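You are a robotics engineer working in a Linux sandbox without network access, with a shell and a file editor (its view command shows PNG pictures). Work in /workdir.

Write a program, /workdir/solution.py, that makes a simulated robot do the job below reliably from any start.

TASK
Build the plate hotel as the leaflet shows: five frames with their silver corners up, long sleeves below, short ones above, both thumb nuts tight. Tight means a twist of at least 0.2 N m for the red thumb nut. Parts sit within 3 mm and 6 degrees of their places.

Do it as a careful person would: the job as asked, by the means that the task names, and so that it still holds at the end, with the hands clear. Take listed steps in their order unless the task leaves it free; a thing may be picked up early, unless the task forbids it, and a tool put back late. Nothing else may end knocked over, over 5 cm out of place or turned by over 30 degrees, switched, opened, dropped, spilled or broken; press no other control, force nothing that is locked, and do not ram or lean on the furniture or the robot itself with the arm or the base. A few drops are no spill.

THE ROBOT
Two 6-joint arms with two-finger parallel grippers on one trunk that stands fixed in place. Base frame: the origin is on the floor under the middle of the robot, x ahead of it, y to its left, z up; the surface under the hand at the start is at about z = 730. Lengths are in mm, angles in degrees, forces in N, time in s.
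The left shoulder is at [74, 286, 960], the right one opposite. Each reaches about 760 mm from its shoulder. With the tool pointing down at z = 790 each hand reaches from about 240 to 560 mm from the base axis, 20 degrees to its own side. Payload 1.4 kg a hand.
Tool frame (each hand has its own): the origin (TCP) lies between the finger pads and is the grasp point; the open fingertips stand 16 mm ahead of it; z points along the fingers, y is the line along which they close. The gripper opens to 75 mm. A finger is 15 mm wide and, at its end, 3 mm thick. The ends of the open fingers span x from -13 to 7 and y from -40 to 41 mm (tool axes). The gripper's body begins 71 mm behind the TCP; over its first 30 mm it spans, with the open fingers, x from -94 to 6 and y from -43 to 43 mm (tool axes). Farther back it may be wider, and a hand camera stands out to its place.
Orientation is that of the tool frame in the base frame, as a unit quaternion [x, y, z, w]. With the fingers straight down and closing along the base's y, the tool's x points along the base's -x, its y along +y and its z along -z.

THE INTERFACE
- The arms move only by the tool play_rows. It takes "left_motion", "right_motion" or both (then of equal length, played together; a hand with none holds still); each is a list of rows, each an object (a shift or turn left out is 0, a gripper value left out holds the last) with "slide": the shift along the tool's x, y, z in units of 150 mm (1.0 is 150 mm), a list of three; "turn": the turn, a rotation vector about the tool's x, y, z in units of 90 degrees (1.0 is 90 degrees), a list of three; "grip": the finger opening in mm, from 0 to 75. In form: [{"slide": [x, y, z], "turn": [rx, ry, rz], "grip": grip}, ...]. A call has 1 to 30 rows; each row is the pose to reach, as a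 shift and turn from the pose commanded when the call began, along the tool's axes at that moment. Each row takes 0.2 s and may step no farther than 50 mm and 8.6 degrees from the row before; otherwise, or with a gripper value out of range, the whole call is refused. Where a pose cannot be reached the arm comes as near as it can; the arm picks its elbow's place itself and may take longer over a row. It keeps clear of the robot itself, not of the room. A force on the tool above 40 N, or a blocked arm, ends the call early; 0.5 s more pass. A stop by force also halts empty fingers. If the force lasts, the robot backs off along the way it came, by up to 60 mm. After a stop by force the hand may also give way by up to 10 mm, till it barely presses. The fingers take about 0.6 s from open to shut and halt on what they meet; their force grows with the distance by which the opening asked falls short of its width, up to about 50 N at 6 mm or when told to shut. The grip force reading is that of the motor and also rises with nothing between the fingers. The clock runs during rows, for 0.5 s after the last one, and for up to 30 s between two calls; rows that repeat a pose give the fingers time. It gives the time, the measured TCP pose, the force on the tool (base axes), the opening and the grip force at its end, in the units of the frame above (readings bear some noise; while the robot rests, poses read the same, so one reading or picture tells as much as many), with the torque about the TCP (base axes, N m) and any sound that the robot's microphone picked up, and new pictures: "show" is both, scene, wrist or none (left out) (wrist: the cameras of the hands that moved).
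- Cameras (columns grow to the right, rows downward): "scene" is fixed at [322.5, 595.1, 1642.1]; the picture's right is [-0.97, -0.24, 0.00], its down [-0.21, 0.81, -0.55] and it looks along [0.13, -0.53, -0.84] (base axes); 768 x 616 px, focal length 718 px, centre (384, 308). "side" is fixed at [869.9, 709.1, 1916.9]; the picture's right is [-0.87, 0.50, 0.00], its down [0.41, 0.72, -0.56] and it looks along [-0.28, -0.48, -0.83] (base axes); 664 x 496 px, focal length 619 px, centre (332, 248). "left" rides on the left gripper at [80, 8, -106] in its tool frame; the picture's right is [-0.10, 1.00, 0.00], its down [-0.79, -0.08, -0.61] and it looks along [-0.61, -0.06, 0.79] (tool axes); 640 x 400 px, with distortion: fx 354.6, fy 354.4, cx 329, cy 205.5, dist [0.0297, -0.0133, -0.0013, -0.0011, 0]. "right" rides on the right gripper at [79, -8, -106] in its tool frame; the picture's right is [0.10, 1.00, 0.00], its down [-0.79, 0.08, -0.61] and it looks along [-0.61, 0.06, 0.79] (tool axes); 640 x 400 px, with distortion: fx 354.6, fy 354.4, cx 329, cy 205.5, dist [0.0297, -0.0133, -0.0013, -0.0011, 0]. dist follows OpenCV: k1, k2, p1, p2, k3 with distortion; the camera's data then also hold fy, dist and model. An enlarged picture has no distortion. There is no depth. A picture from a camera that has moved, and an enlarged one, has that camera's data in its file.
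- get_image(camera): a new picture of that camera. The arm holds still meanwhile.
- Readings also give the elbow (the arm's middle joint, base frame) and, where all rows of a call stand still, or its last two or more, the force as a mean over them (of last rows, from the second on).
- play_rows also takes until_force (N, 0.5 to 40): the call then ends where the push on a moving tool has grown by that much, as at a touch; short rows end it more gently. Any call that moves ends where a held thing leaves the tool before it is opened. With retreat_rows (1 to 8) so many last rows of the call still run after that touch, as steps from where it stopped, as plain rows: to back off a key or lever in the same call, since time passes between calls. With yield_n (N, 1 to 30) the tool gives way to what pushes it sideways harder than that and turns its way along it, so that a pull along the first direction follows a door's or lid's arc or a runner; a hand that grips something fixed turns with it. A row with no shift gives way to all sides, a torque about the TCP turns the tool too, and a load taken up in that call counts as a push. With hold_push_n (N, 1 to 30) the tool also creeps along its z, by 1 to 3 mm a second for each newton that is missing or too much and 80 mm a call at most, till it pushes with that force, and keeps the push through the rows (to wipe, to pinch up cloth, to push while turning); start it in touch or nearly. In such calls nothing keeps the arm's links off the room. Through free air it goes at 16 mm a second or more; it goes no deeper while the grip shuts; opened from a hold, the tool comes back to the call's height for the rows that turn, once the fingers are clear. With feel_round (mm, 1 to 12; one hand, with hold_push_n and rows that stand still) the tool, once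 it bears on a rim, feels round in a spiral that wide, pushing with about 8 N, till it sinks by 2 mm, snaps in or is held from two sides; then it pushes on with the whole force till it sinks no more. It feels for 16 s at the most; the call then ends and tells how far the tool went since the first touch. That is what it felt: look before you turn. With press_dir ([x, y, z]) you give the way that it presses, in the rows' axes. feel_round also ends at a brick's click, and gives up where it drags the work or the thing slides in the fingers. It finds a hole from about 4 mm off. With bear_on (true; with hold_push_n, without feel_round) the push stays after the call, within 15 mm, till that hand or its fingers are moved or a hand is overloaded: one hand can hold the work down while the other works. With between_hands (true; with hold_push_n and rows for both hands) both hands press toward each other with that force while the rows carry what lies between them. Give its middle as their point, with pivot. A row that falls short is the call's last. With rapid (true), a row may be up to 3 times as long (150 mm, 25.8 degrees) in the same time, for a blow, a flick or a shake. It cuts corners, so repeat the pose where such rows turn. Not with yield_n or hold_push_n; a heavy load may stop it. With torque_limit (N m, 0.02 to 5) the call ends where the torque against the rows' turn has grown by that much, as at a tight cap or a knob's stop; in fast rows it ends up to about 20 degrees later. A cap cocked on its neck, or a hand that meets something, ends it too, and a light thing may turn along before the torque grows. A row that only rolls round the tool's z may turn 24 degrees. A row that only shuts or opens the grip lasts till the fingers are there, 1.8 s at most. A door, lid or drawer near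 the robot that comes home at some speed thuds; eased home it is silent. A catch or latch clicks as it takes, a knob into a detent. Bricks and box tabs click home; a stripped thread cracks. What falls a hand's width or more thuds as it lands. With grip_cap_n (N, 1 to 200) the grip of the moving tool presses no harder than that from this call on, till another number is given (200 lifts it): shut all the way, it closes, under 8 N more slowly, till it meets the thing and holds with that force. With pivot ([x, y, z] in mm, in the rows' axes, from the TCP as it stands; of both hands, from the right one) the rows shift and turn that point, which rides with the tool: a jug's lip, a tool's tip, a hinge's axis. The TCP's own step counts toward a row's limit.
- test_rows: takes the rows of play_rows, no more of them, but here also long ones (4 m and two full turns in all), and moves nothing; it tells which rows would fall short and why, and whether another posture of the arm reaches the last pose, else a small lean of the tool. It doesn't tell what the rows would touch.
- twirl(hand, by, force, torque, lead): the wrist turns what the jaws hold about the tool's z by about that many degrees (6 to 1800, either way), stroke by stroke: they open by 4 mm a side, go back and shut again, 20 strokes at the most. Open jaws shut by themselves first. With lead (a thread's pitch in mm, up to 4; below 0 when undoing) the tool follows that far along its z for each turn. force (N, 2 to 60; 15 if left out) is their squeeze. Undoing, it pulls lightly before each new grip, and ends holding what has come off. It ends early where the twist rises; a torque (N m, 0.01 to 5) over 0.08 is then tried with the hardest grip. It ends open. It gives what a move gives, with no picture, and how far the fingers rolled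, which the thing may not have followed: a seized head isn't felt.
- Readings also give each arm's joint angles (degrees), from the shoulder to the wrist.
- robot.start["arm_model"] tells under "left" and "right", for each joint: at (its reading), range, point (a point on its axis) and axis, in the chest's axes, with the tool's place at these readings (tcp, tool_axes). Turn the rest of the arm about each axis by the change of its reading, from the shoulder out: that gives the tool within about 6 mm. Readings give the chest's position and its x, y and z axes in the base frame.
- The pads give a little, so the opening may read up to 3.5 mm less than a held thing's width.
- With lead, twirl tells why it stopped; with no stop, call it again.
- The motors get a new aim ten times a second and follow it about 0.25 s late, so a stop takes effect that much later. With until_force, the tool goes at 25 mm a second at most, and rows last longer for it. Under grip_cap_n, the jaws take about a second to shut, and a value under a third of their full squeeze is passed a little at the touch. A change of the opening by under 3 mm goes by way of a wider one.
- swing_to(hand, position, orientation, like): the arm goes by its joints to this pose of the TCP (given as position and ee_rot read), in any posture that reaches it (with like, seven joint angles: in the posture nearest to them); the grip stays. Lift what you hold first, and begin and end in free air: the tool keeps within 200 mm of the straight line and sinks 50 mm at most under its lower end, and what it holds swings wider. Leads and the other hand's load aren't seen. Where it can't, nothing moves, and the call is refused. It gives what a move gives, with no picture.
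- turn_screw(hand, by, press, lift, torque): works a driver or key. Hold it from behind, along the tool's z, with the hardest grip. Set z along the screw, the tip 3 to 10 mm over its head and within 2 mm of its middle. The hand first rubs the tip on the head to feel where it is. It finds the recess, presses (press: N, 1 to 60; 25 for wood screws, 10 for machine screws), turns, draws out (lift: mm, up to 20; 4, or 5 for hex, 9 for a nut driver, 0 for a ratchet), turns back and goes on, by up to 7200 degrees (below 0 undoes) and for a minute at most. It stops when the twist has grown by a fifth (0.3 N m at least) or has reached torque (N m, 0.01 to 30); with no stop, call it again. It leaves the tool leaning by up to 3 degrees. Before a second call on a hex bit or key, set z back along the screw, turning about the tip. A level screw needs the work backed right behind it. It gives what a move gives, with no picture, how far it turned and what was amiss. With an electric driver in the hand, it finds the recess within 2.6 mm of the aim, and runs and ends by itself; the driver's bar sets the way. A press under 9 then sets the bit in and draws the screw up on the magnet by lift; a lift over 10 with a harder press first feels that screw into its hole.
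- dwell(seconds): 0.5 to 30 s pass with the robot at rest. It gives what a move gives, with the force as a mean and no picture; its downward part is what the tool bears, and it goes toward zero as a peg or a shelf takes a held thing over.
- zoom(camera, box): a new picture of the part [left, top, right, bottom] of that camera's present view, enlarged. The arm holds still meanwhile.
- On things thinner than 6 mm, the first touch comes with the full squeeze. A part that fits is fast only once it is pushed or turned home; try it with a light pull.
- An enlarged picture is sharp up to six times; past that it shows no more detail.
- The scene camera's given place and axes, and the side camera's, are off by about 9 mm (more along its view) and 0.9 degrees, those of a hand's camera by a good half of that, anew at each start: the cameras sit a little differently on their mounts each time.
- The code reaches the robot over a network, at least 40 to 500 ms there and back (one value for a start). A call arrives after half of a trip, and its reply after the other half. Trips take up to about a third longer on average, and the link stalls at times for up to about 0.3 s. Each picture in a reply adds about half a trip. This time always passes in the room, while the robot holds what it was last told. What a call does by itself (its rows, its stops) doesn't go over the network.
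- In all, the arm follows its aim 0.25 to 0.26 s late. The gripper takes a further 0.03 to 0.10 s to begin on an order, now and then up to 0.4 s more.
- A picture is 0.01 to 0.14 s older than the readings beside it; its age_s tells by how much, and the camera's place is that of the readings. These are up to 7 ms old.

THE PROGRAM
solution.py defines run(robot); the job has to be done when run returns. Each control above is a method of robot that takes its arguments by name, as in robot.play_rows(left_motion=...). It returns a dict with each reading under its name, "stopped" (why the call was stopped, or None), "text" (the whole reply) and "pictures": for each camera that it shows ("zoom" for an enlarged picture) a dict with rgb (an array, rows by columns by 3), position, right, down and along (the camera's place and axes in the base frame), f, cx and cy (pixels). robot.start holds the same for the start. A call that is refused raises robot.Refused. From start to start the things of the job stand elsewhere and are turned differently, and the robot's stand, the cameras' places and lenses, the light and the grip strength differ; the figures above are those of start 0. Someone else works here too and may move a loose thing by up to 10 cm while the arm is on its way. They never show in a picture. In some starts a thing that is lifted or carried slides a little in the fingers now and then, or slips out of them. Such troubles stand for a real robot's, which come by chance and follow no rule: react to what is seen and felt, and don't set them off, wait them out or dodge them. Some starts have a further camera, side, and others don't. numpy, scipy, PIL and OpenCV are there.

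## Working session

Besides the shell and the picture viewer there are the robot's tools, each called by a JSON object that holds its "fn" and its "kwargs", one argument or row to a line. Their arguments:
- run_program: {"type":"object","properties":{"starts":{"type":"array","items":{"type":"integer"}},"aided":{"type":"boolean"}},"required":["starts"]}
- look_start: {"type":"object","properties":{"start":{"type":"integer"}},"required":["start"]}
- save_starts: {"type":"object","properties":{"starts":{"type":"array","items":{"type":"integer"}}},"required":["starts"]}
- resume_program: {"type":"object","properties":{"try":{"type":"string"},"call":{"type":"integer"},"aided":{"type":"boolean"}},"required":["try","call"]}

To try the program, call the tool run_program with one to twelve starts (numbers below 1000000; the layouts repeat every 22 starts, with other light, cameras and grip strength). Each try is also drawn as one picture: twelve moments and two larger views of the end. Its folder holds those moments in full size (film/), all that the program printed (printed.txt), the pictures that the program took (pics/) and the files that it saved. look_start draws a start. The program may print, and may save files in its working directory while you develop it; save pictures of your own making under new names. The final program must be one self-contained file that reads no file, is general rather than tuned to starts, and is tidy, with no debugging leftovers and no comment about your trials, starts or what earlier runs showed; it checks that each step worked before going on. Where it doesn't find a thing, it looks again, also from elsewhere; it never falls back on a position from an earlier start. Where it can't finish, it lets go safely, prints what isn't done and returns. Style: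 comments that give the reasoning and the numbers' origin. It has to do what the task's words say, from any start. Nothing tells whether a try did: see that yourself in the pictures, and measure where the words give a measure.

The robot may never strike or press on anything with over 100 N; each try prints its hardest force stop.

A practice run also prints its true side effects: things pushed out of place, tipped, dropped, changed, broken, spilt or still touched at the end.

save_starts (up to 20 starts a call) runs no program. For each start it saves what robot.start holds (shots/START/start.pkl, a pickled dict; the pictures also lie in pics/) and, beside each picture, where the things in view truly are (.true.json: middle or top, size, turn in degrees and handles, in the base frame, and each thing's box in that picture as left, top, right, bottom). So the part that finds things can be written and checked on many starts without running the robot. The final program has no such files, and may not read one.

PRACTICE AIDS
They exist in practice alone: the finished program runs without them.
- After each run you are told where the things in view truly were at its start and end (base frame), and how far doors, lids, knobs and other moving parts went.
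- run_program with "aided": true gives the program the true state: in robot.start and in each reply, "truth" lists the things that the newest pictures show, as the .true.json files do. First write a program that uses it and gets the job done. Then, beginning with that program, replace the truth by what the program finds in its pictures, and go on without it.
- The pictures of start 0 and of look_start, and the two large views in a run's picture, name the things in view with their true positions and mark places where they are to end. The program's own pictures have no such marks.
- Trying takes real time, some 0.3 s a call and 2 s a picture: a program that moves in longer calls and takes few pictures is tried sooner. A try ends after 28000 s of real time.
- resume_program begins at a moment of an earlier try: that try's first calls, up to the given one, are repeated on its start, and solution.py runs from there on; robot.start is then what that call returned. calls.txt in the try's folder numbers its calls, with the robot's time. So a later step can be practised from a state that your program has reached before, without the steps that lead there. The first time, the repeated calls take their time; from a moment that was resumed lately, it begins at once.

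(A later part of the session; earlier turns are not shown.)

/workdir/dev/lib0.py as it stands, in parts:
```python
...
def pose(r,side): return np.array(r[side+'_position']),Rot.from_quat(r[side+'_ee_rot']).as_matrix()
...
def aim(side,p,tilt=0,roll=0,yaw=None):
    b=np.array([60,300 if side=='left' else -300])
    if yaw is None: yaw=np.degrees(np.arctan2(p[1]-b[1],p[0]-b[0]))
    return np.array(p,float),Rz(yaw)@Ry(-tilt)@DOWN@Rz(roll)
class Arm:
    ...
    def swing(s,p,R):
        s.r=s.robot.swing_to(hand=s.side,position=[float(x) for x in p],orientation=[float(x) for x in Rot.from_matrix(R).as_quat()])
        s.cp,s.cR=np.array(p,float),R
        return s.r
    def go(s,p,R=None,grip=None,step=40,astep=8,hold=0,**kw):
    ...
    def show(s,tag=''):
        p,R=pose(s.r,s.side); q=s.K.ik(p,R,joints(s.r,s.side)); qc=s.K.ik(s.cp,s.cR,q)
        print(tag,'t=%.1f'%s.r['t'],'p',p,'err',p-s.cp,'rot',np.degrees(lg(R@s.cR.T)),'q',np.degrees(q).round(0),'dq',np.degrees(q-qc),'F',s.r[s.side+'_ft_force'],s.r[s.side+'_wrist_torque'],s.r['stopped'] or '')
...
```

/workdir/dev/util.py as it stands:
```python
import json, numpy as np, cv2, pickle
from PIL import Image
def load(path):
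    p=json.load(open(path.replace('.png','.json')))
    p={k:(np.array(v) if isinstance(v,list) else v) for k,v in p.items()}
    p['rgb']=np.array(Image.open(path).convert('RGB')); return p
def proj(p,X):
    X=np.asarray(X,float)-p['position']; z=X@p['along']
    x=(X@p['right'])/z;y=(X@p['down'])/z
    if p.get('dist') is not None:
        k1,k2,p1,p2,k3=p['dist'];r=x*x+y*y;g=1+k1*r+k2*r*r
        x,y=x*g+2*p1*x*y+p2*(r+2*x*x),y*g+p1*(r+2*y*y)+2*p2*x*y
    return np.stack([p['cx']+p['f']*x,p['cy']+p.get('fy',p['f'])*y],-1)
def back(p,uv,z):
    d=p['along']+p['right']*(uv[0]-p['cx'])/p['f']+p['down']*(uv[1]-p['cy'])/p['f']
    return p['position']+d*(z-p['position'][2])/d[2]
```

View /workdir/dev/m1.png

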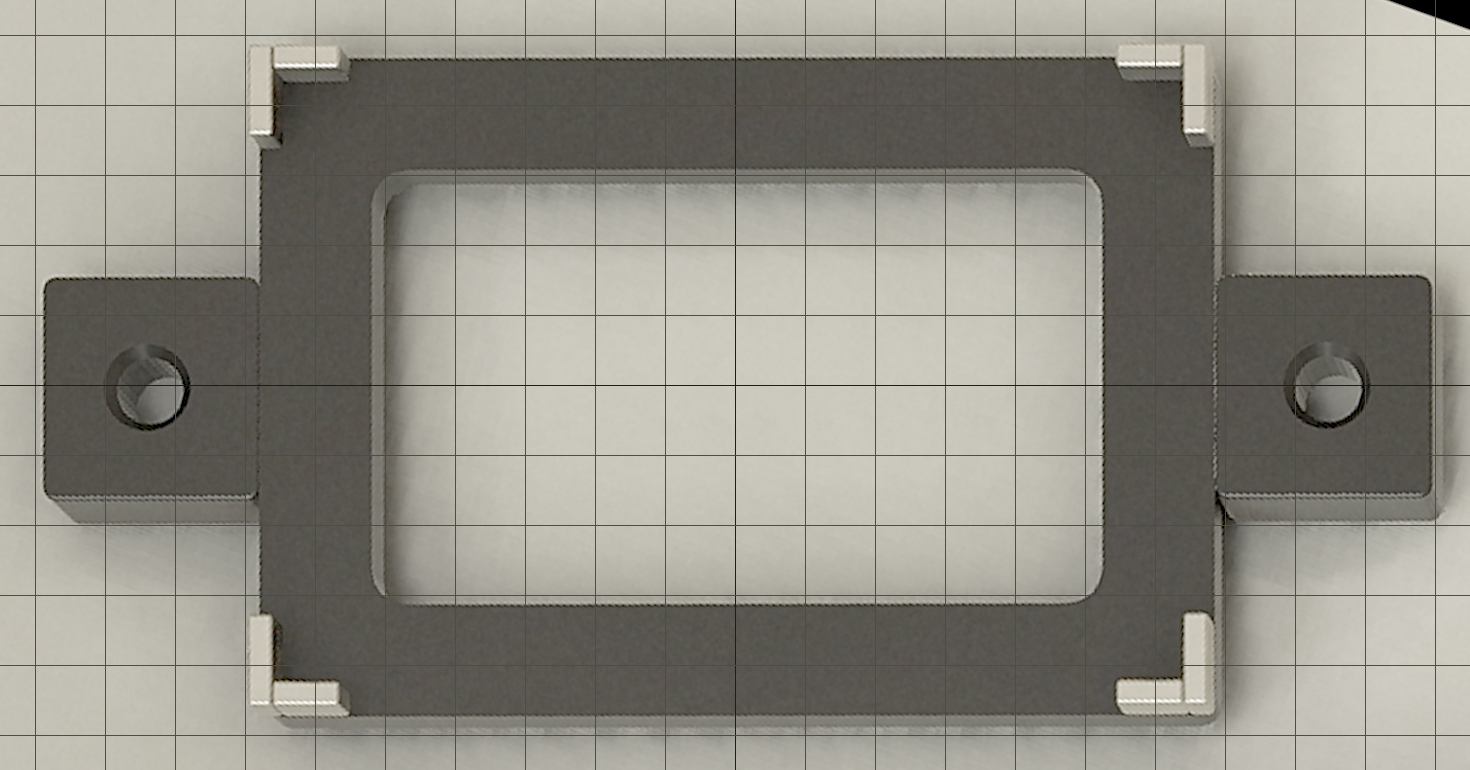

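```bash
cd /workdir
cat > dev/e3.py <<'E'
def base(r):
    for t in r['truth']:
        if t['name']=='hotel base': return t
def run(robot):
    L=Arm(robot,'left');R=Arm(robot,'right')
    L.swing(*aim('left',[330,300,950]))
    R.swing(*aim('right',[330,-300,950]))
    for A,rod in ((L,np.array([596,83,830.])),(R,np.array([608,-85,830.]))):
        b=base(robot.get_image(camera='scene'));print(b)
        u=np.array([np.cos(np.radians(b['yaw'])),np.sin(np.radians(b['yaw'])),0])
        rod=np.array(b['centre'])+u*84*(-1 if A is L else 1);rod[2]=850
        p,Rr=aim(A.side,rod,60)
        h=Rr[:,2]*[1,1,0];h/=np.linalg.norm(h)
        A.go(p-h*100+[0,0,50],Rr);A.go(p-h*60,show='wrist');A.go(p,show='wrist');A.show('at')
        A.go(A.cp,grip=0,hold=4,grip_cap_n=20);A.show('grip');print(A.r[A.side+'_opening'])
        for k in range(7):
            A.go(A.cp+[-10,0,0],step=5,hold=2,show='scene');A.show('pull');print(base(A.r))
        A.go(A.cp,grip=75,hold=3)
        A.go(A.cp-h*60)
        A.go(*aim(A.side,[330,300 if A is L else -300,950]))
E
cat dev/lib0.py dev/e3.py > solution.py
```

```text
(no output)
```

{"fn": "run_program", "kwargs": {
  "starts": [4],
  "aided": true
}}

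```text
start 4: the program ran to its end; ended at 54 s after 32 calls; force stops 0; side effects: none; picture: runs/006_start4/film.png
truly, at the start (base frame, mm): hotel base middle [602.0, -1.0, 837.0], turned -86.0 degrees; plate frame middle [676.0, 243.0, 739.0], turned -90.0 degrees; long sleeve middle [751.0, -75.0, 750.0], turned -103.0 degrees; long sleeve middle [430.0, -89.0, 756.0], turned 31.0 degrees; plate frame middle [757.0, -284.0, 739.0], turned -18.0 degrees; long sleeve middle [380.0, 93.0, 750.0], turned -137.0 degrees; long sleeve middle [449.0, -155.0, 750.0], turned 46.0 degrees; plate frame middle [561.0, 256.0, 739.0], turned -92.0 degrees; short sleeve middle [457.0, -275.0, 742.0], turned -122.0 degrees; short sleeve middle [385.0, -281.0, 742.0], turned -75.0 degrees; plate frame middle [565.0, -283.0, 739.0], turned -94.0 degrees; short sleeve middle [692.0, 3.0, 742.0], turned 121.0 degrees; short sleeve middle [645.0, -146.0, 742.0], turned -125.0 degrees; plate frame middle [427.0, 279.0, 739.0], turned -83.0 degrees; red thumb nut middle [509.0, -457.0, 738.0], turned -170.0 degrees; red thumb nut middle [406.0, -329.0, 738.0], turned -130.0 degrees
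truly, at the end (base frame, mm): hotel base middle [561.0, -4.0, 837.0], turned -87.0 degrees; plate frame middle [676.0, 243.0, 739.0], turned -90.0 degrees; long sleeve middle [751.0, -75.0, 750.0], turned -103.0 degrees; long sleeve middle [430.0, -89.0, 756.0], turned 31.0 degrees; plate frame middle [757.0, -284.0, 739.0], turned -18.0 degrees; long sleeve middle [380.0, 93.0, 750.0], turned -137.0 degrees; long sleeve middle [449.0, -155.0, 750.0], turned 46.0 degrees; plate frame middle [561.0, 256.0, 739.0], turned -92.0 degrees; short sleeve middle [457.0, -275.0, 742.0], turned -122.0 degrees; short sleeve middle [385.0, -281.0, 742.0], turned -75.0 degrees; plate frame middle [565.0, -283.0, 739.0], turned -94.0 degrees; short sleeve middle [692.0, 3.0, 742.0], turned 121.0 degrees; short sleeve middle [645.0, -146.0, 742.0], turned -125.0 degrees; plate frame middle [427.0, 279.0, 739.0], turned -83.0 degrees; red thumb nut middle [509.0, -457.0, 738.0], turned -170.0 degrees; red thumb nut middle [406.0, -329.0, 738.0], turned -130.0 degrees
.74 -1.7 ] q [ 23.  42.  97. -19.  91.   1.] dq [-0.19 -1.72  1.46 -0.74  1.07  1.18] F [-4.9, -3.4, 1.1] [0.45, -0.05, -0.03] 
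7.7
pull t=39.8 p [606.9 -73.7 859.7] err [ 8.94 -4.81  9.7 ] rot [ 1.11 -1.21 -1.75] q [ 23.  42.  97. -20.  91.   1.] dq [-0.65 -0.2  -0.93 -0.4   0.69  1.01] F [3.3, -0.7, 1.3] [0.3, 0.36, 0.05] 
{'name': 'hotel base', 'centre': [582.0, 11.0, 837.0], 'size': [204.0, 104.0, 214.0], 'yaw': -72.0, 'tilt': 0, 'foot_top_z': [730.0, 944.0]}
pull t=41.3 p [605.7 -74.4 859.2] err [17.74 -5.51  9.2 ] rot [ 1.72 -2.87 -1.97] q [ 23.  41.  99. -24.  91.   1.] dq [-1.08  1.17 -1.66 -2.81  0.57  0.81] F [9.4, 1.0, -0.2] [0.26, 0.27, 0.06] 
{'name': 'hotel base', 'centre': [581.0, 10.0, 837.0], 'size': [204.0, 104.0, 214.0], 'yaw': -72.0, 'tilt': 0, 'foot_top_z': [730.0, 944.0]}
pull t=42.8 p [598.4 -78.1 859. ] err [20.44 -9.21  9.  ] rot [ 1.66 -3.12 -2.74] q [ 23.  40. 102. -26.  92.   2.] dq [-1.43  1.36 -1.73 -3.13  1.03  0.85] F [9.4, -0.5, -0.3] [0.26, 0.07, 0.03] 
{'name': 'hotel base', 'centre': [578.0, 7.0, 837.0], 'size': [204.0, 104.0, 214.0], 'yaw': -75.0, 'tilt': 0, 'foot_top_z': [730.0, 944.0]}
pull t=44.3 p [589.7 -82.  858.7] err [ 21.74 -13.11   8.7 ] rot [ 1.59 -3.14 -3.3 ] q [ 23.  38. 105. -27.  93.   2.] dq [-1.82  1.33 -1.57 -3.24  1.22  0.86] F [8.7, 0.0, 0.0] [0.37, 0.12, 0.01] 
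{'name': 'hotel base', 'centre': [574.0, 4.0, 837.0], 'size': [204.0, 104.0, 214.0], 'yaw': -78.0, 'tilt': 0, 'foot_top_z': [730.0, 944.0]}
pull t=45.8 p [581.2 -85.2 858.7] err [ 23.24 -16.31   8.7 ] rot [ 1.41 -3.22 -4.35] q [ 24.  37. 108. -28.  94.   2.] dq [-1.97  1.35 -1.59 -3.22  2.11  1.08] F [8.2, -0.1, 0.2] [0.45, 0.1, -0.08] 
{'name': 'hotel base', 'centre': [570.0, 1.0, 837.0], 'size': [204.0, 104.0, 214.0], 'yaw': -81.0, 'tilt': 0, 'foot_top_z': [730.0, 944.0]}
pull t=47.3 p [572.3 -87.9 858.6] err [ 24.34 -19.01   8.6 ] rot [ 1.28 -3.13 -5.09] q [ 24.  35. 110. -29.  95.   3.] dq [-2.18  1.35 -1.65 -2.98  2.64  1.25] F [8.9, -1.6, 0.0] [0.49, 0.03, -0.06] 
{'name': 'hotel base', 'centre': [566.0, -2.0, 837.0], 'size': [204.0, 104.0, 214.0], 'yaw': -84.0, 'tilt': 0, 'foot_top_z': [730.0, 944.0]}
pull t=48.8 p [563.1 -90.6 858.6] err [ 25.14 -21.71   8.6 ] rot [ 1.21 -3.15 -5.66] q [ 24.  34. 113. -30.  96.   3.] dq [-2.43  1.28 -1.52 -3.01  2.96  1.31] F [7.8, -4.1, 0.6] [0.59, 0.0, -0.09] 
{'name': 'hotel base', 'centre': [561.0, -4.0, 837.0], 'size': [204.0, 104.0, 214.0], 'yaw': -87.0, 'tilt': 0, 'foot_top_z': [730.0, 944.0]}
```

```bash
cd /workdir; cat > dev/e3.py <<'E'
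def base(r):
    for t in r['truth']:
        if t['name']=='hotel base': return t
def run(robot):
    turn=robot.start['pictures']['scene']['f']<700
    L=Arm(robot,'left');R=Arm(robot,'right')
    L.swing(*aim('left',[330,300,950]))
    R.swing(*aim('right',[330,-300,950]))
    for A,d in ((L,[-105,0,0]),(R,[45,0,0])) if turn else ((L,[-95,0,0]),(R,[-95,0,0])):
        b=base(robot.get_image(camera='scene'))
        u=np.array([np.cos(np.radians(b['yaw'])),np.sin(np.radians(b['yaw'])),0])
        rod=np.array(b['centre'])+u*84*(-1 if A is L else 1);rod[2]=850
        p,Rr=aim(A.side,rod,60)
        h=Rr[:,2]*[1,1,0];h/=np.linalg.norm(h)
        A.go(p-h*100+[0,0,50],Rr);A.go(p-h*60);A.go(p)
        A.go(A.cp,grip=0,hold=4,grip_cap_n=20)
        A.go(A.cp+d,step=5,hold=2,show='scene');print(base(A.r))
        A.go(pose(A.r,A.side)[0]-[0,0,8])
        A.go(A.cp,grip=75,hold=3)
        A.go(A.cp-h*60)
        A.go(*aim(A.side,[330,300 if A is L else -300,950]))
E
cat dev/lib0.py dev/e3.py > solution.py
```

```text
(no output)
```

{"fn": "run_program", "kwargs": {
  "starts": [4,26],
  "aided": true
}}

```text
start 4: the program ran to its end; ended at 43 s after 22 calls; force stops 0; side effects: none; picture: runs/007_start4/film.png
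truly, at the start (base frame, mm): hotel base middle [602.0, -1.0, 837.0], turned -86.0 degrees; plate frame middle [676.0, 243.0, 739.0], turned -90.0 degrees; long sleeve middle [751.0, -75.0, 750.0], turned -103.0 degrees; long sleeve middle [430.0, -89.0, 756.0], turned 31.0 degrees; plate frame middle [757.0, -284.0, 739.0], turned -18.0 degrees; long sleeve middle [380.0, 93.0, 750.0], turned -137.0 degrees; long sleeve middle [449.0, -155.0, 750.0], turned 46.0 degrees; plate frame middle [561.0, 256.0, 739.0], turned -92.0 degrees; short sleeve middle [457.0, -275.0, 742.0], turned -122.0 degrees; short sleeve middle [385.0, -281.0, 742.0], turned -75.0 degrees; plate frame middle [565.0, -283.0, 739.0], turned -94.0 degrees; short sleeve middle [692.0, 3.0, 742.0], turned 121.0 degrees; short sleeve middle [645.0, -146.0, 742.0], turned -125.0 degrees; plate frame middle [427.0, 279.0, 739.0], turned -83.0 degrees; red thumb nut middle [509.0, -457.0, 738.0], turned -170.0 degrees; red thumb nut middle [406.0, -329.0, 738.0], turned -130.0 degrees
truly, at the end (base frame, mm): hotel base middle [575.0, 22.0, 837.0], turned -74.0 degrees; plate frame middle [676.0, 243.0, 739.0], turned -90.0 degrees; long sleeve middle [751.0, -75.0, 750.0], turned -103.0 degrees; long sleeve middle [430.0, -89.0, 756.0], turned 31.0 degrees; plate frame middle [757.0, -284.0, 739.0], turned -18.0 degrees; long sleeve middle [380.0, 93.0, 750.0], turned -137.0 degrees; long sleeve middle [449.0, -155.0, 750.0], turned 46.0 degrees; plate frame middle [560.0, 257.0, 739.0], turned -93.0 degrees; short sleeve middle [457.0, -275.0, 742.0], turned -122.0 degrees; short sleeve middle [385.0, -281.0, 742.0], turned -75.0 degrees; plate frame middle [565.0, -283.0, 739.0], turned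 -94.0 degrees; short sleeve middle [707.0, 21.0, 742.0], turned 97.0 degrees; short sleeve middle [645.0, -146.0, 742.0], turned -125.0 degrees; plate frame middle [427.0, 279.0, 739.0], turned -83.0 degrees; red thumb nut middle [509.0, -457.0, 738.0], turned -170.0 degrees; red thumb nut middle [406.0, -329.0, 738.0], turned -130.0 degrees
{'name': 'hotel base', 'centre': [596.0, 41.0, 840.0], 'size': [204.0, 104.0, 214.0], 'yaw': -49.0, 'tilt': 4, 'foot_top_z': [730.0, 951.0]}
{'name': 'hotel base', 'centre': [575.0, 22.0, 837.0], 'size': [204.0, 104.0, 214.0], 'yaw': -74.0, 'tilt': 0, 'foot_top_z': [730.0, 944.0]}

start 26: the program ran to its end; ended at 46 s after 22 calls; force stops 0; side effects: none; picture: runs/007_start26/film.png
truly, at the start (base frame, mm): hotel base middle [602.0, -1.0, 837.0], turned -86.0 degrees; plate frame middle [676.0, 243.0, 739.0], turned -90.0 degrees; long sleeve middle [751.0, -75.0, 750.0], turned -103.0 degrees; long sleeve middle [430.0, -89.0, 756.0], turned 31.0 degrees; plate frame middle [757.0, -284.0, 739.0], turned -18.0 degrees; long sleeve middle [380.0, 93.0, 750.0], turned -137.0 degrees; long sleeve middle [449.0, -155.0, 750.0], turned 46.0 degrees; plate frame middle [561.0, 256.0, 739.0], turned -92.0 degrees; short sleeve middle [457.0, -275.0, 742.0], turned -122.0 degrees; short sleeve middle [385.0, -281.0, 742.0], turned -75.0 degrees; plate frame middle [565.0, -283.0, 739.0], turned -94.0 degrees; short sleeve middle [692.0, 3.0, 742.0], turned 121.0 degrees; short sleeve middle [645.0, -146.0, 742.0], turned -125.0 degrees; plate frame middle [427.0, 279.0, 739.0], turned -83.0 degrees; red thumb nut middle [509.0, -457.0, 738.0], turned -170.0 degrees; red thumb nut middle [406.0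, -329.0, 738.0], turned -130.0 degrees
truly, at the end (base frame, mm): hotel base middle [604.0, 60.0, 839.0], turned -39.0 degrees; plate frame middle [676.0, 243.0, 739.0], turned -90.0 degrees; long sleeve middle [751.0, -75.0, 750.0], turned -103.0 degrees; long sleeve middle [430.0, -89.0, 756.0], turned 31.0 degrees; plate frame middle [757.0, -284.0, 739.0], turned -18.0 degrees; long sleeve middle [380.0, 93.0, 750.0], turned -137.0 degrees; long sleeve middle [449.0, -155.0, 750.0], turned 46.0 degrees; plate frame middle [547.0, 266.0, 739.0], turned -103.0 degrees; short sleeve middle [457.0, -275.0, 742.0], turned -122.0 degrees; short sleeve middle [385.0, -281.0, 742.0], turned -75.0 degrees; plate frame middle [565.0, -283.0, 739.0], turned -94.0 degrees; short sleeve middle [727.0, 54.0, 742.0], turned 30.0 degrees; short sleeve middle [645.0, -146.0, 742.0], turned -125.0 degrees; plate frame middle [427.0, 279.0, 739.0], turned -83.0 degrees; red thumb nut middle [509.0, -457.0, 738.0], turned -170.0 degrees; red thumb nut middle [406.0, -329.0, 738.0], turned -130.0 degrees
{'name': 'hotel base', 'centre': [601.0, 71.0, 840.0], 'size': [204.0, 104.0, 214.0], 'yaw': -33.0, 'tilt': 3, 'foot_top_z': [730.0, 950.0]}
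{'name': 'hotel base', 'centre': [614.0, 82.0, 840.0], 'size': [204.0, 104.0, 214.0], 'yaw': -29.0, 'tilt': 4, 'foot_top_z': [730.0, 951.0]}
```

```bash
cd /workdir
cat > dev/vis0.py <<'E'
import numpy as np, cv2
from scipy.spatial.transform import Rotation as Rot
def rot(v): return cv2.Rodrigues(np.asarray(v,float))[0]
def log(R): return Rot.from_matrix(R).as_rotvec()
def pose(p,R=None):
    T=np.eye(4);T[:3,3]=p
    if R is not None:T[:3,:3]=R
    return T
def flat(x,y,yaw,z=730): return pose([x,y,z],rot([0,0,np.radians(yaw)]))
def apply(T,X): return np.asarray(X)@T[:3,:3].T+T[:3,3]
def inv(T): return pose(-T[:3,:3].T@T[:3,3],T[:3,:3].T)
def twist(x): return pose(x[:3],rot(x[3:]))
def untwist(T): return np.r_[T[:3,3],log(T[:3,:3])]
class View:
    def __init__(s,p):
        s.rgb=p['rgb'];s.f=np.array([p['f'],p.get('fy',p['f'])]);s.c=np.array([p['cx'],p['cy']])-.5
        s.dist=p.get('dist')
        s.T=pose(p['position'],Rot.from_matrix(np.array([p['right'],p['down'],p['along']]).T).as_matrix())
        s.grey=cv2.GaussianBlur(s.rgb.astype(np.float32).mean(2),(0,0),.6)
    def px(s,X):
        u=X[...,:2]/np.maximum(X[...,2:],1)
        if s.dist is not None:
            k1,k2,p1,p2,_=s.dist;x,y=u[...,0],u[...,1];r=np.minimum(x*x+y*y,2);g=1+k1*r+k2*r*r
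            u=np.stack([x*g+2*p1*x*y+p2*(r+2*x*x),y*g+p1*(r+2*y*y)+2*p2*x*y],-1)
        return u*s.f+s.c
def sample(im,uv): 
    sh=uv.shape[:-1];uv=uv.astype(np.float32).reshape(-1,sh[-1],2)
    return cv2.remap(im,uv[...,0],uv[...,1],cv2.INTER_LINEAR,borderMode=cv2.BORDER_REPLICATE).reshape(sh)
class Solid:
    def __init__(s,boxes,step=4):
        s.T=np.array([b[0] for b in boxes]);s.half=np.array([b[1] for b in boxes],float);s.dark=np.array([b[2] for b in boxes])
        X,A,B=[],[],[]
        for T,h,dark in boxes:
            if not dark: continue
            for k in range(3):
                i,j=(k+1)%3,(k+2)%3
                if h[k]<8: continue
                for t in np.linspace(-h[k]+dark,h[k]-dark,int(2*h[k]/step)):
                    for a in(-1,1):
                        for b in(-1,1):
                            x=np.zeros(3);x[[k,i,j]]=t,a*h[i],b*h[j]
                            X.append(apply(T,x));A.append(a*T[:3,i]);B.append(b*T[:3,j])
        s.X,s.A,s.B=map(np.array,(X,A,B))
    def hits(s,C,X):
        o=np.einsum('bij,bi->bj',s.T[:,:3,:3],C-s.T[:,:3,3]);d=np.einsum('bij,ni->nbj',s.T[:,:3,:3],X-C)+1e-9
        a,b=(-s.half-o)/d,(s.half-o)/d
        return np.minimum(a,b).max(2)<np.maximum(a,b).min(2)
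    def outline(s,C):
        v=s.X-C;k=(s.A*v).sum(1)*(s.B*v).sum(1)<0
        X,A,B,v=s.X[k],s.A[k],s.B[k],v[k];t=np.cross(A,B);o=np.cross(t,v);o/=np.linalg.norm(o,axis=1)[:,None]
        o*=np.sign((o*(A+B)).sum(1))[:,None]
        k=~s.hits(C,X+.3*o).any(1)&~s.hits(C,X+2*o).any(1)&~s.hits(C,X-1.5*o)[:,~s.dark.astype(bool)].any(1)
        return X[k],t[k],o[k]
def box(x0,x1,y0,y1,z0,z1,dark=4): return (pose([(x0+x1)/2,(y0+y1)/2,(z0+z1)/2]),[abs(x1-x0)/2,abs(y1-y0)/2,abs(z1-z0)/2],dark)
def frame_boxes():
    b=[]
    for s in(-1,1):
        b+=[box(-68,68,31*s,47*s,6,12),box(52*s,68*s,-47,47,6,12),box(68*s,99*s,-15.5,15.5,0,12,3)]
        for u in(-1,1): b+=[box(54*s,68*s,44*u,47*u,12,18,0),box(65*s,68*s,33*u,47*u,12,18,0)]
    return b
def base_boxes(t=12): return [box(-102,102,-52,52,0,t,8),box(80,88,-4,4,t,214,0),box(-88,-80,-4,4,t,214,0)]
def placed(T,boxes): return [(T@b[0],b[1],b[2]) for b in boxes]
def edges(V,S,T,free=None):
    X,t,o=S.outline(inv(T)[:3,3]);Y=apply(T,X);uv=V.px(Y)
    d=V.px(Y+t@T[:3,:3].T*.5)-uv;n=np.stack([-d[:,1],d[:,0]],1);n/=np.linalg.norm(n,axis=1)[:,None]+1e-9
    n*=np.sign((n*(V.px(Y+o@T[:3,:3].T)-uv)).sum(1))[:,None]
    H,W=V.grey.shape;k=(Y[:,2]>20)&(uv>3).all(1)&(uv<[W-4,H-4]).all(1)
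    if free is not None: k[k]=free[uv[k,1].astype(int),uv[k,0].astype(int)]
    return X[k],uv[k],n[k]
def search(V,uv,n,reach):
    s=np.arange(-reach-1,reach+1.01,.5);P=sample(V.grey,uv[:,None]+s[None,:,None]*n[:,None])
    G=P[:,2:]-P[:,:-2];Q=G/(30+P[:,:-2])*np.exp(-.5*(s[1:-1]/(reach+1))**2)
    i=Q[:,1:-1].argmax(1)+1;r=np.arange(len(i))
    for _ in range(2): i=np.clip(i+(G[r,i+1]>G[r,i])-(G[r,i-1]>G[r,i]).astype(int),1,G.shape[1]-2)
    a,b,c=G[r,i-1],G[r,i],G[r,i+1]
    return s[1:-1][i]+.5*np.clip(.5*(a-c)/np.minimum(a-2*b+c,-1e-3),-1,1),b
def fit(V,S,T,free=None,reaches=(8,6,4,3,2,2),prior=(30,30,30,.2,.2,.2)):
    T0=T
    for reach in reaches:
        X,uv,n=edges(V,S,T,free)
        if len(X)<8: return None
        d,g=search(V,uv,n,reach);goal=uv+d[:,None]*n;ok=g>6
        for it in range(3):
            uv=V.px(apply(T,X));r=((goal-uv)*n).sum(1)
            J=np.stack([((V.px(apply(T@twist(e*h),X))-uv)*n).sum(1)/h for e,h in zip(np.eye(6),[.1]*3+[1e-3]*3)],1)
            w=ok/(1+(r/(reach*(.3,.2,.15)[it]))**2)/.5**2
            H=J.T@(w[:,None]*J);P=np.diag(1/np.array(prior)**2)
            T=T@twist(np.linalg.solve(H+P,J.T@(w*r)-P@untwist(inv(T0)@T)))
    good=ok&(abs(r)<.8)
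    return dict(T=T,H=H,n=len(X),good=good.mean(),rms=np.sqrt((r[good]**2).mean()) if good.any() else 9,uv=uv,ok=good,r=r,X=X,nrm=n)
def coarse(V,S,T,free=None,span=44):
    X,uv,n=edges(V,S,T,free)
    g=np.log(cv2.GaussianBlur(V.grey,(0,0),2.5)+30);gy,gx=np.gradient(g);gx=np.clip(gx,-.08,.08);gy=np.clip(gy,-.08,.08)
    if free is not None: gx=gx*free;gy=gy*free
    k=np.linspace(0,len(X)-1,min(150,len(X))).astype(int);X,n=X[k],n[k]
    a=np.arange(-span,span+1,3)/V.f[0];best=(-1e9,)
    Y=apply(T,X)
    for rz in np.radians(np.arange(-6,6.1,1.5)):
        Rs=Rot.from_rotvec([(i,j,rz) for i in a for j in a]).as_matrix()
        uv=V.px(np.einsum('kij,nj->kni',Rs,Y))
        sc=(sample(gx,uv)*n[:,0]+sample(gy,uv)*n[:,1]).mean(1);i=sc.argmax()
        if sc[i]>best[0]: best=(sc[i],Rs[i])
    return pose([0,0,0],best[1])@T,best[0]
E
cat > dev/a1.py <<'E'
import sys,time;sys.path.insert(0,'/workdir/dev')
from vis0 import *
import pickle,json
from util import load
from PIL import Image
np.set_printoptions(precision=2,suppress=True,linewidth=200)
st=pickle.load(open('shots/4/start.pkl','rb'));th=json.load(open('shots/4/pics/000_scene.true.json'))['things']
objs=[(flat(*t['centre'][:2],t['yaw']),frame_boxes() if t['name']=='plate frame' else base_boxes()) for t in th if t['name'] in('plate frame','hotel base')]
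V=View(st['pictures']['scene'])
W=Solid(sum([placed(T,b) for T,b in objs],[]))
T,sc=coarse(V,W,inv(V.T),span=24);f=fit(V,W,T);print(sc,f['good'],f['rms'],untwist(inv(V.T)@inv(f['T'])))
for it in range(3):
    new=[]
    for T,b in objs:
        g=fit(V,Solid(b),f['T']@T,reaches=(3,2,2),prior=(9,9,.01,1e-4,1e-4,.1));new.append((inv(f['T'])@g['T'],b))
        if it==2:print(new[-1][0][:3,3],np.degrees(log(new[-1][0][:3,:3])),g['good'],g['rms'],g['r'][g['ok']].mean())
    objs=new;W=Solid(sum([placed(T,b) for T,b in objs],[]));f=fit(V,W,f['T'],reaches=(2,2))
out=[];ims=[]
for side,cp,cR,r in pickle.load(open('runs/004_start4/log.pkl','rb')):
    V=View(r['pictures'][side]);free=np.ones((400,640),np.uint8)
    poly=[[(215,165),(238,165),(245,400),(30,400),(50,335)],[(395,150),(420,150),(600,335),(600,400),(400,400)],[(300,335),(600,320),(600,400),(300,400)]]
    if side=='right': poly=[[(205,145),(232,145),(225,400),(0,400),(0,325)],[(395,160),(425,160),(610,345),(610,400),(395,400)],[(0,325),(310,340),(310,400),(0,400)]]
    for p in poly: cv2.fillPoly(free,[np.array(p)],0)
    free=free>0
    t0=time.time()
    try:
        T,sc=coarse(V,W,inv(V.T),free);g=fit(V,W,T,free)
    except Exception as e: print(e);continue
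    Tc=inv(g['T']);C=np.linalg.inv(g['H']+1e-6*np.eye(6))
    print(side,cp,'%.1fs n=%d good %.2f rms %.2f'%(time.time()-t0,g['n'],g['good'],g['rms']),'dpos',Tc[:3,3]-V.T[:3,3],'drot',np.degrees(log(Tc[:3,:3]@V.T[:3,:3].T)),'sd',np.degrees(np.sqrt(np.diag(C)[3:])))
    out.append((side,cp,cR,{k:v for k,v in r.items() if k!='pictures'},V.T,g['T'],g['H'],g['good']))
    im=V.rgb.copy()
    for u,k in zip(g['uv'],g['ok']): cv2.circle(im,tuple(int(round(x)) for x in u),1,(0,255,0) if k else (255,0,0),-1)
    ims.append(im)
pickle.dump(out,open('dev/cal4.pkl','wb'))
Image.fromarray(np.vstack([np.hstack(ims[i:i+2]) for i in (0,13)])).save('dev/m1.png')
E
python3 dev/a1.py
```

```text
0.07276293912999572 0.9357080799304952 0.31306611046117006 [-5.94  0.86 16.29 -0.    0.   -0.02]
[602.75  -0.55 730.  ] [ -0.     0.   -85.56] 0.8493150684931506 0.28970810718530865 -0.19978498225785743
[676.26 243.23 730.  ] [ -0.    -0.   -90.32] 0.9808612440191388 0.29148807393010473 -0.15733236918487709
[ 756.77 -284.28  730.  ] [ -0.     0.   -17.97] 1.0 0.25600643284283897 -0.15957702680353744
[560.75 256.02 730.  ] [ -0.    -0.   -92.19] 0.9794871794871794 0.2588900708667854 -0.14795801150878662
[ 565.17 -283.05  730.  ] [  0.     0.   -93.92] 0.9897959183673469 0.2982238480712884 -0.21966951233508458
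[426.84 279.16 730.  ] [ -0.   -0.  -82.6] 0.9128205128205128 0.21071559330539927 -0.040985387922367215
left [400. 280. 900.] 0.7s n=663 good 0.78 rms 0.28 dpos [-7.34  5.91  2.76] drot [-1.18 -1.06  2.41] sd [0.02 0.04 0.02]
left [400. 280. 830.] 0.7s n=465 good 0.89 rms 0.30 dpos [-8.17  5.54  3.92] drot [-1.1  -0.63  2.39] sd [0.03 0.04 0.02]
left [450. 280. 830.] 0.7s n=474 good 0.86 rms 0.27 dpos [-6.3   4.76  2.42] drot [-1.17 -1.4   2.15] sd [0.04 0.04 0.03]
left [400. 280. 830.] 0.8s n=410 good 0.88 rms 0.28 dpos [-7.37  5.03  2.83] drot [-1.04 -0.66  2.31] sd [0.04 0.05 0.03]
left [400. 330. 830.] 0.7s n=380 good 0.88 rms 0.27 dpos [-6.92  4.64  3.34] drot [-1.   -1.04  2.48] sd [0.05 0.03 0.03]
left [400. 280. 830.] 0.7s n=422 good 0.86 rms 0.28 dpos [-6.95  4.91  2.58] drot [-1.12 -0.96  2.19] sd [0.03 0.04 0.03]
left [450. 280. 850.] 0.7s n=447 good 0.89 rms 0.23 dpos [-2.26 11.46  1.17] drot [-1.62 -0.92  2.87] sd [0.05 0.03 0.02]
left [450. 280. 850.] 0.7s n=375 good 0.76 rms 0.18 dpos [-4.87 -0.21  7.96] drot [-1.32 -0.7   1.62] sd [0.07 0.04 0.03]
left [550. 280. 850.] 0.7s n=382 good 0.88 rms 0.29 dpos [-8.71  3.3   1.55] drot [-1.2  -0.83  2.72] sd [0.05 0.05 0.04]
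left [640. 280. 850.] 0.6s n=97 good 0.96 rms 0.18 dpos [-9.93  9.63 -0.1 ] drot [-2.28 -0.25  0.62] sd [0.25 0.2  0.37]
left [ 500.  100. 1000.] 0.7s n=414 good 0.93 rms 0.25 dpos [-5.01 10.14 -3.46] drot [-2.31  0.33  0.76] sd [0.05 0.07 0.06]
left [380. 100. 900.] 0.7s n=538 good 0.84 rms 0.29 dpos [-5.66  9.39 -0.61] drot [-1.34 -0.4   2.11] sd [0.02 0.05 0.02]
left [330. 330. 950.] 0.7s n=518 good 0.94 rms 0.26 dpos [-7.19  2.39  2.85] drot [-0.93 -1.52  2.61] sd [0.05 0.05 0.03]
right [ 400. -280.  900.] 0.7s n=444 good 0.56 rms 0.35 dpos [ -8.43  -0.39 -10.67] drot [-1.35 -4.73  0.84] sd [0.05 0.08 0.06]
right [ 400. -280.  830.] 0.7s n=255 good 0.61 rms 0.33 dpos [ -5.7    5.19 -22.53] drot [-1.87 -5.91  0.21] sd [0.08 0.11 0.11]
right [ 450. -280.  830.] 0.7s n=323 good 0.43 rms 0.38 dpos [ -5.01  -1.8  -16.18] drot [-0.65 -5.66  2.02] sd [0.07 0.09 0.08]
right [ 400. -280.  830.] 0.7s n=219 good 0.59 rms 0.28 dpos [ -3.91   3.8  -21.66] drot [-1.7  -5.66  0.49] sd [0.08 0.11 0.12]
right [ 400. -330.  830.] 0.7s n=248 good 0.36 rms 0.36 dpos [ -4.   -10.68  -5.32] drot [-1.07 -3.69  2.96] sd [0.1  0.07 0.1 ]
right [ 400. -280.  830.] 0.7s n=200 good 0.52 rms 0.33 dpos [  4.76  -4.86 -18.39] drot [-0.69 -4.84  2.2 ] sd [0.09 0.12 0.12]
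right [ 450. -280.  850.] 0.7s n=189 good 0.62 rms 0.38 dpos [-6.88 -7.75  1.64] drot [ 1.19 -3.94  1.49] sd [0.17 0.17 0.11]
right [ 450. -280.  850.] 0.7s n=225 good 0.86 rms 0.28 dpos [-8.02  4.04 -4.06] drot [-2.21 -3.35  1.43] sd [0.09 0.11 0.03]
right [ 550. -280.  850.] 0.7s n=375 good 0.56 rms 0.25 dpos [-5.69  3.21 -3.25] drot [-1.21 -3.9  -0.65] sd [0.07 0.04 0.05]
right [ 640. -280.  850.] 0.7s n=142 good 0.58 rms 0.33 dpos [-10.27  17.57  19.05] drot [-5.61 -1.6  -0.83] sd [0.4  0.29 0.14]
right [ 500. -100. 1000.] 0.7s n=397 good 0.77 rms 0.28 dpos [-4.65  5.92 -2.72] drot [ 0.53 -4.35 -0.11] sd [0.07 0.09 0.07]
right [ 380. -100.  900.] 0.7s n=520 good 0.69 rms 0.40 dpos [-8.61  4.85 -7.57] drot [ 0.65 -4.92  0.66] sd [0.04 0.03 0.03]
right [ 330. -330.  950.] 0.7s n=351 good 0.64 rms 0.33 dpos [-10.64   5.27   4.3 ] drot [-2.69 -3.26  0.24] sd [0.07 0.07 0.07]
```

View /workdir/dev/m1.png

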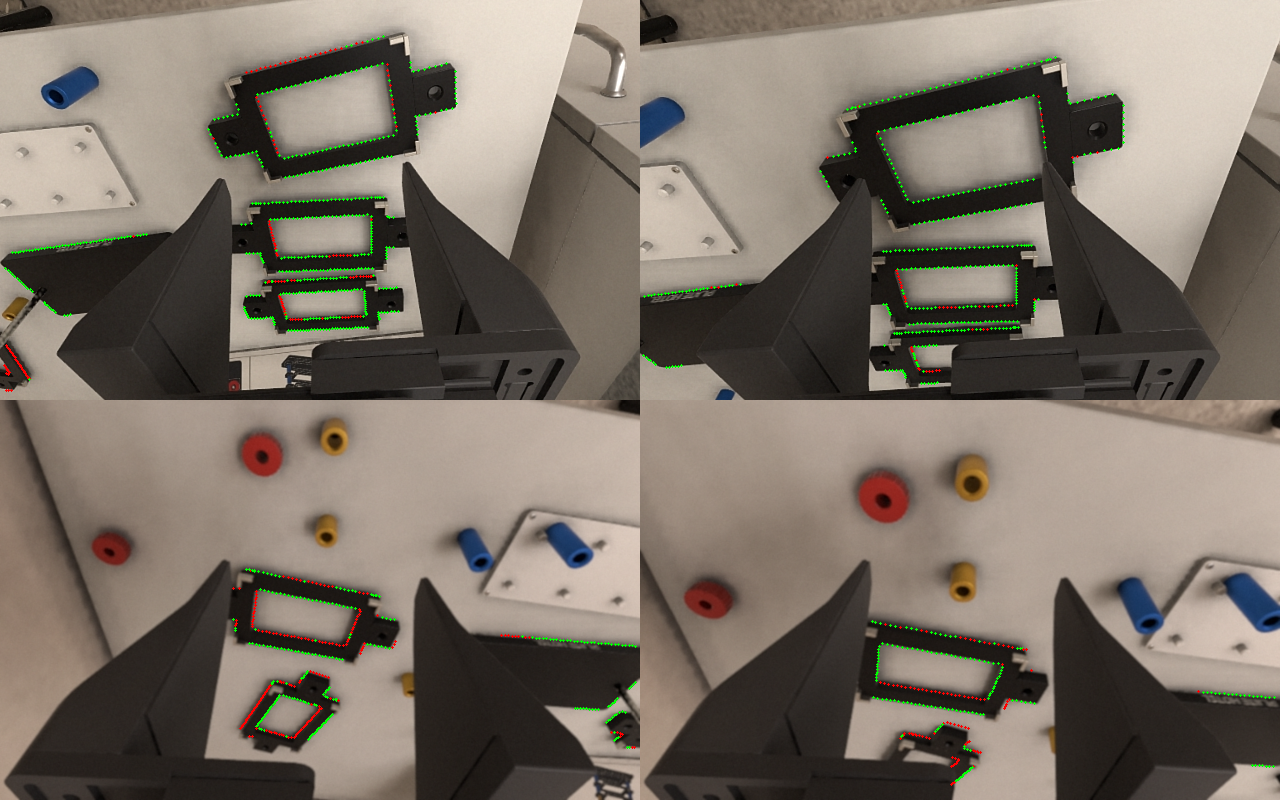

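```bash
cd /workdir; python3 - <<'E'
import re
s=open('dev/vis0.py').read()
s=s.replace("""            w=ok/(1+(r/(reach*(.3,.2,.15)[it]))**2)/.5**2
            H=J.T@(w[:,None]*J);P=np.diag(1/np.array(prior)**2)
            T=T@twist(np.linalg.solve(H+P,J.T@(w*r)-P@untwist(inv(T0)@T)))""","""            r=r-bias;J=np.c_[J,np.ones(len(r))]
            w=ok/(1+(r/(reach*(.3,.2,.15)[it]))**2)/.5**2
            H=J.T@(w[:,None]*J);P=np.diag(1/np.r_[prior,.3]**2)
            x=np.linalg.solve(H+P,J.T@(w*r)-P@np.r_[untwist(inv(T0)@T),bias]);T=T@twist(x[:6]);bias+=x[6]
    H=H[:6,:6]-np.outer(H[6,:6],H[6,:6])/(H[6,6]+P[6,6])""").replace("    T0=T\n","    T0=T;bias=0\n").replace("dict(T=T,","dict(T=T,bias=bias,")
open('dev/vis0.py','w').write(s)
E
cat > dev/a2.py <<'E'
import sys,time;sys.path.insert(0,'/workdir/dev')
from vis0 import *
import pickle,json
np.set_printoptions(precision=2,suppress=True,linewidth=200)
def fb(z0=6,wx=52,wy=31,bx=68,by=47,ew=15.5,top=12):
    b=[]
    for s in(-1,1):
        b+=[box(-bx,bx,wy*s,by*s,z0,top),box(wx*s,bx*s,-by,by,z0,top),box(bx*s,99*s,-ew,ew,0,12,3)]
        for u in(-1,1): b+=[box(54*s,68*s,44*u,47*u,12,18,0),box(65*s,68*s,33*u,47*u,12,18,0)]
    return b
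L=pickle.load(open('runs/004_start4/log.pkl','rb'));C=pickle.load(open('dev/cal4.pkl','rb'))
Ts=[flat(676.26,243.23,-90.32),flat(560.75,256.02,-92.19),flat(426.84,279.16,-82.6)]
free=np.ones((400,640),np.uint8)
for p in [[(215,165),(238,165),(245,400),(30,400),(50,335)],[(395,150),(420,150),(600,335),(600,400),(400,400)],[(300,335),(600,320),(600,400),(300,400)]]: cv2.fillPoly(free,[np.array(p)],0)
free=free>0
Vs=[(View(L[i][3]['pictures']['left']),C[i][5]) for i in (0,1,2,4,6,7,8,12)]
def cost(**k):
    W=Solid(sum([placed(T,fb(**k)) for T in Ts],[]));c=[];b=[]
    for V,T in Vs:
        g=fit(V,W,T,free,reaches=(3,2,2));c.append(np.minimum(g['r']**2,1).mean());b.append(g['bias'])
    return np.mean(c),np.mean(b)
for z0 in (3,4,5,6,7): print('z0',z0,cost(z0=z0))
for k,vs in dict(wx=(51.5,52,52.5),wy=(30.5,31,31.5),bx=(67.5,68,68.5),by=(46.5,47,47.5),ew=(15,15.5,16)).items():
    print(k,[(v,round(cost(z0=4,**{k:v})[0],4)) for v in vs])
B=flat(602.75,-.55,-85.56)
for t in (8,10,12,14):
    W=Solid(sum([placed(T,fb(z0=4)) for T in Ts],[])+placed(B,base_boxes(t)))
    print(t,[round(np.minimum(fit(View(L[i][3]['pictures']['left']),W,C[i][5],free,reaches=(3,2,2))['r']**2,1).mean(),3) for i in (0,1,8,11,12)])
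E
python3 dev/a2.py
```

```text
z0 3 (np.float64(0.3492300836949875), np.float64(-0.5145595942617924))
z0 4 (np.float64(0.24810710892140614), np.float64(-0.6347171570822969))
z0 5 (np.float64(0.18581862784939437), np.float64(-0.34068610154733314))
z0 6 (np.float64(0.15077405774506328), np.float64(-0.0074826110549132295))
z0 7 (np.float64(0.17630897749047553), np.float64(0.32479657905040554))
wx [(51.5, np.float64(0.2516)), (52, np.float64(0.2481)), (52.5, np.float64(0.3082))]
wy [(30.5, np.float64(0.3198)), (31, np.float64(0.2481)), (31.5, np.float64(0.2864))]
bx [(67.5, np.float64(0.2951)), (68, np.float64(0.2481)), (68.5, np.float64(0.2433))]
by [(46.5, np.float64(0.2915)), (47, np.float64(0.2481)), (47.5, np.float64(0.313))]
ew [(15, np.float64(0.2626)), (15.5, np.float64(0.2481)), (16, np.float64(0.2384))]
8 [np.float64(0.28), np.float64(0.216), np.float64(0.254), np.float64(0.38), np.float64(0.218)]
10 [np.float64(0.261), np.float64(0.22), np.float64(0.256), np.float64(0.347), np.float64(0.211)]
12 [np.float64(0.23), np.float64(0.208), np.float64(0.217), np.float64(0.319), np.float64(0.156)]
14 [np.float64(0.245), np.float64(0.191), np.float64(0.23), np.float64(0.253), np.float64(0.162)]
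```

```bash
cd /workdir; cat > dev/a3.py <<'E'
import sys,time;sys.path.insert(0,'/workdir/dev')
from vis0 import *
import pickle,json
from PIL import Image
np.set_printoptions(precision=2,suppress=True,linewidth=200)
L=pickle.load(open('runs/004_start4/log.pkl','rb'));C=pickle.load(open('dev/cal4.pkl','rb'))
ims=[]
for i,(x,y) in ((0,(250,60)),(13,(230,150))):
    side=L[i][0];rgb=L[i][3]['pictures'][side]['rgb']
    ims.append(cv2.resize(rgb[y:y+110,x:x+160],None,fx=5,fy=5,interpolation=cv2.INTER_NEAREST))
    print(rgb[y:y+110,x+80].mean(1).astype(int))
Image.fromarray(np.hstack(ims)).save('dev/m1.png')
E
python3 dev/a3.py
```

```text
[ 27  29  28  27  26  28  26  25  24  26  28  27  27  27  23  21  84 144 143 139 144 146 151 154 160 165 168 170 169 168 171 170 172 168 169 171 173 174 174 177 177 176 178 178 177 176 175 178 178
 180 181 182 178 177 180 178 177 175 177 177 177 176 175 173 173 172 172 172 170 172 168 165 163 165 165 163 160 157 155 151 141 141 137 123 116 106 108 106  87  39  34  34  28  26  25  27  25  24
  26  24  24  24  24  23  22  24  22  20  85 148]
[156 156 156 156 156 156 157 157 157 158 157 156 157 155 154 154 155 155 155 154 150 148 143 137 130 126 120 112 105  95  78  59  43  32  25  25  24  26  25  23  24  25  22  24  24  25  23  24  37
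  78 117 137 138 140 142 144 146 148 152 153 153 155 156 155 154 153 155 156 156 158 158 157 156 155 154 155 155 154 153 150 147 144 137 128 117 108  95  76  56  43  32  24  21  20  22  23  23  23
  20  23  23  24  32  68 111 137 145 147 146 147]
```

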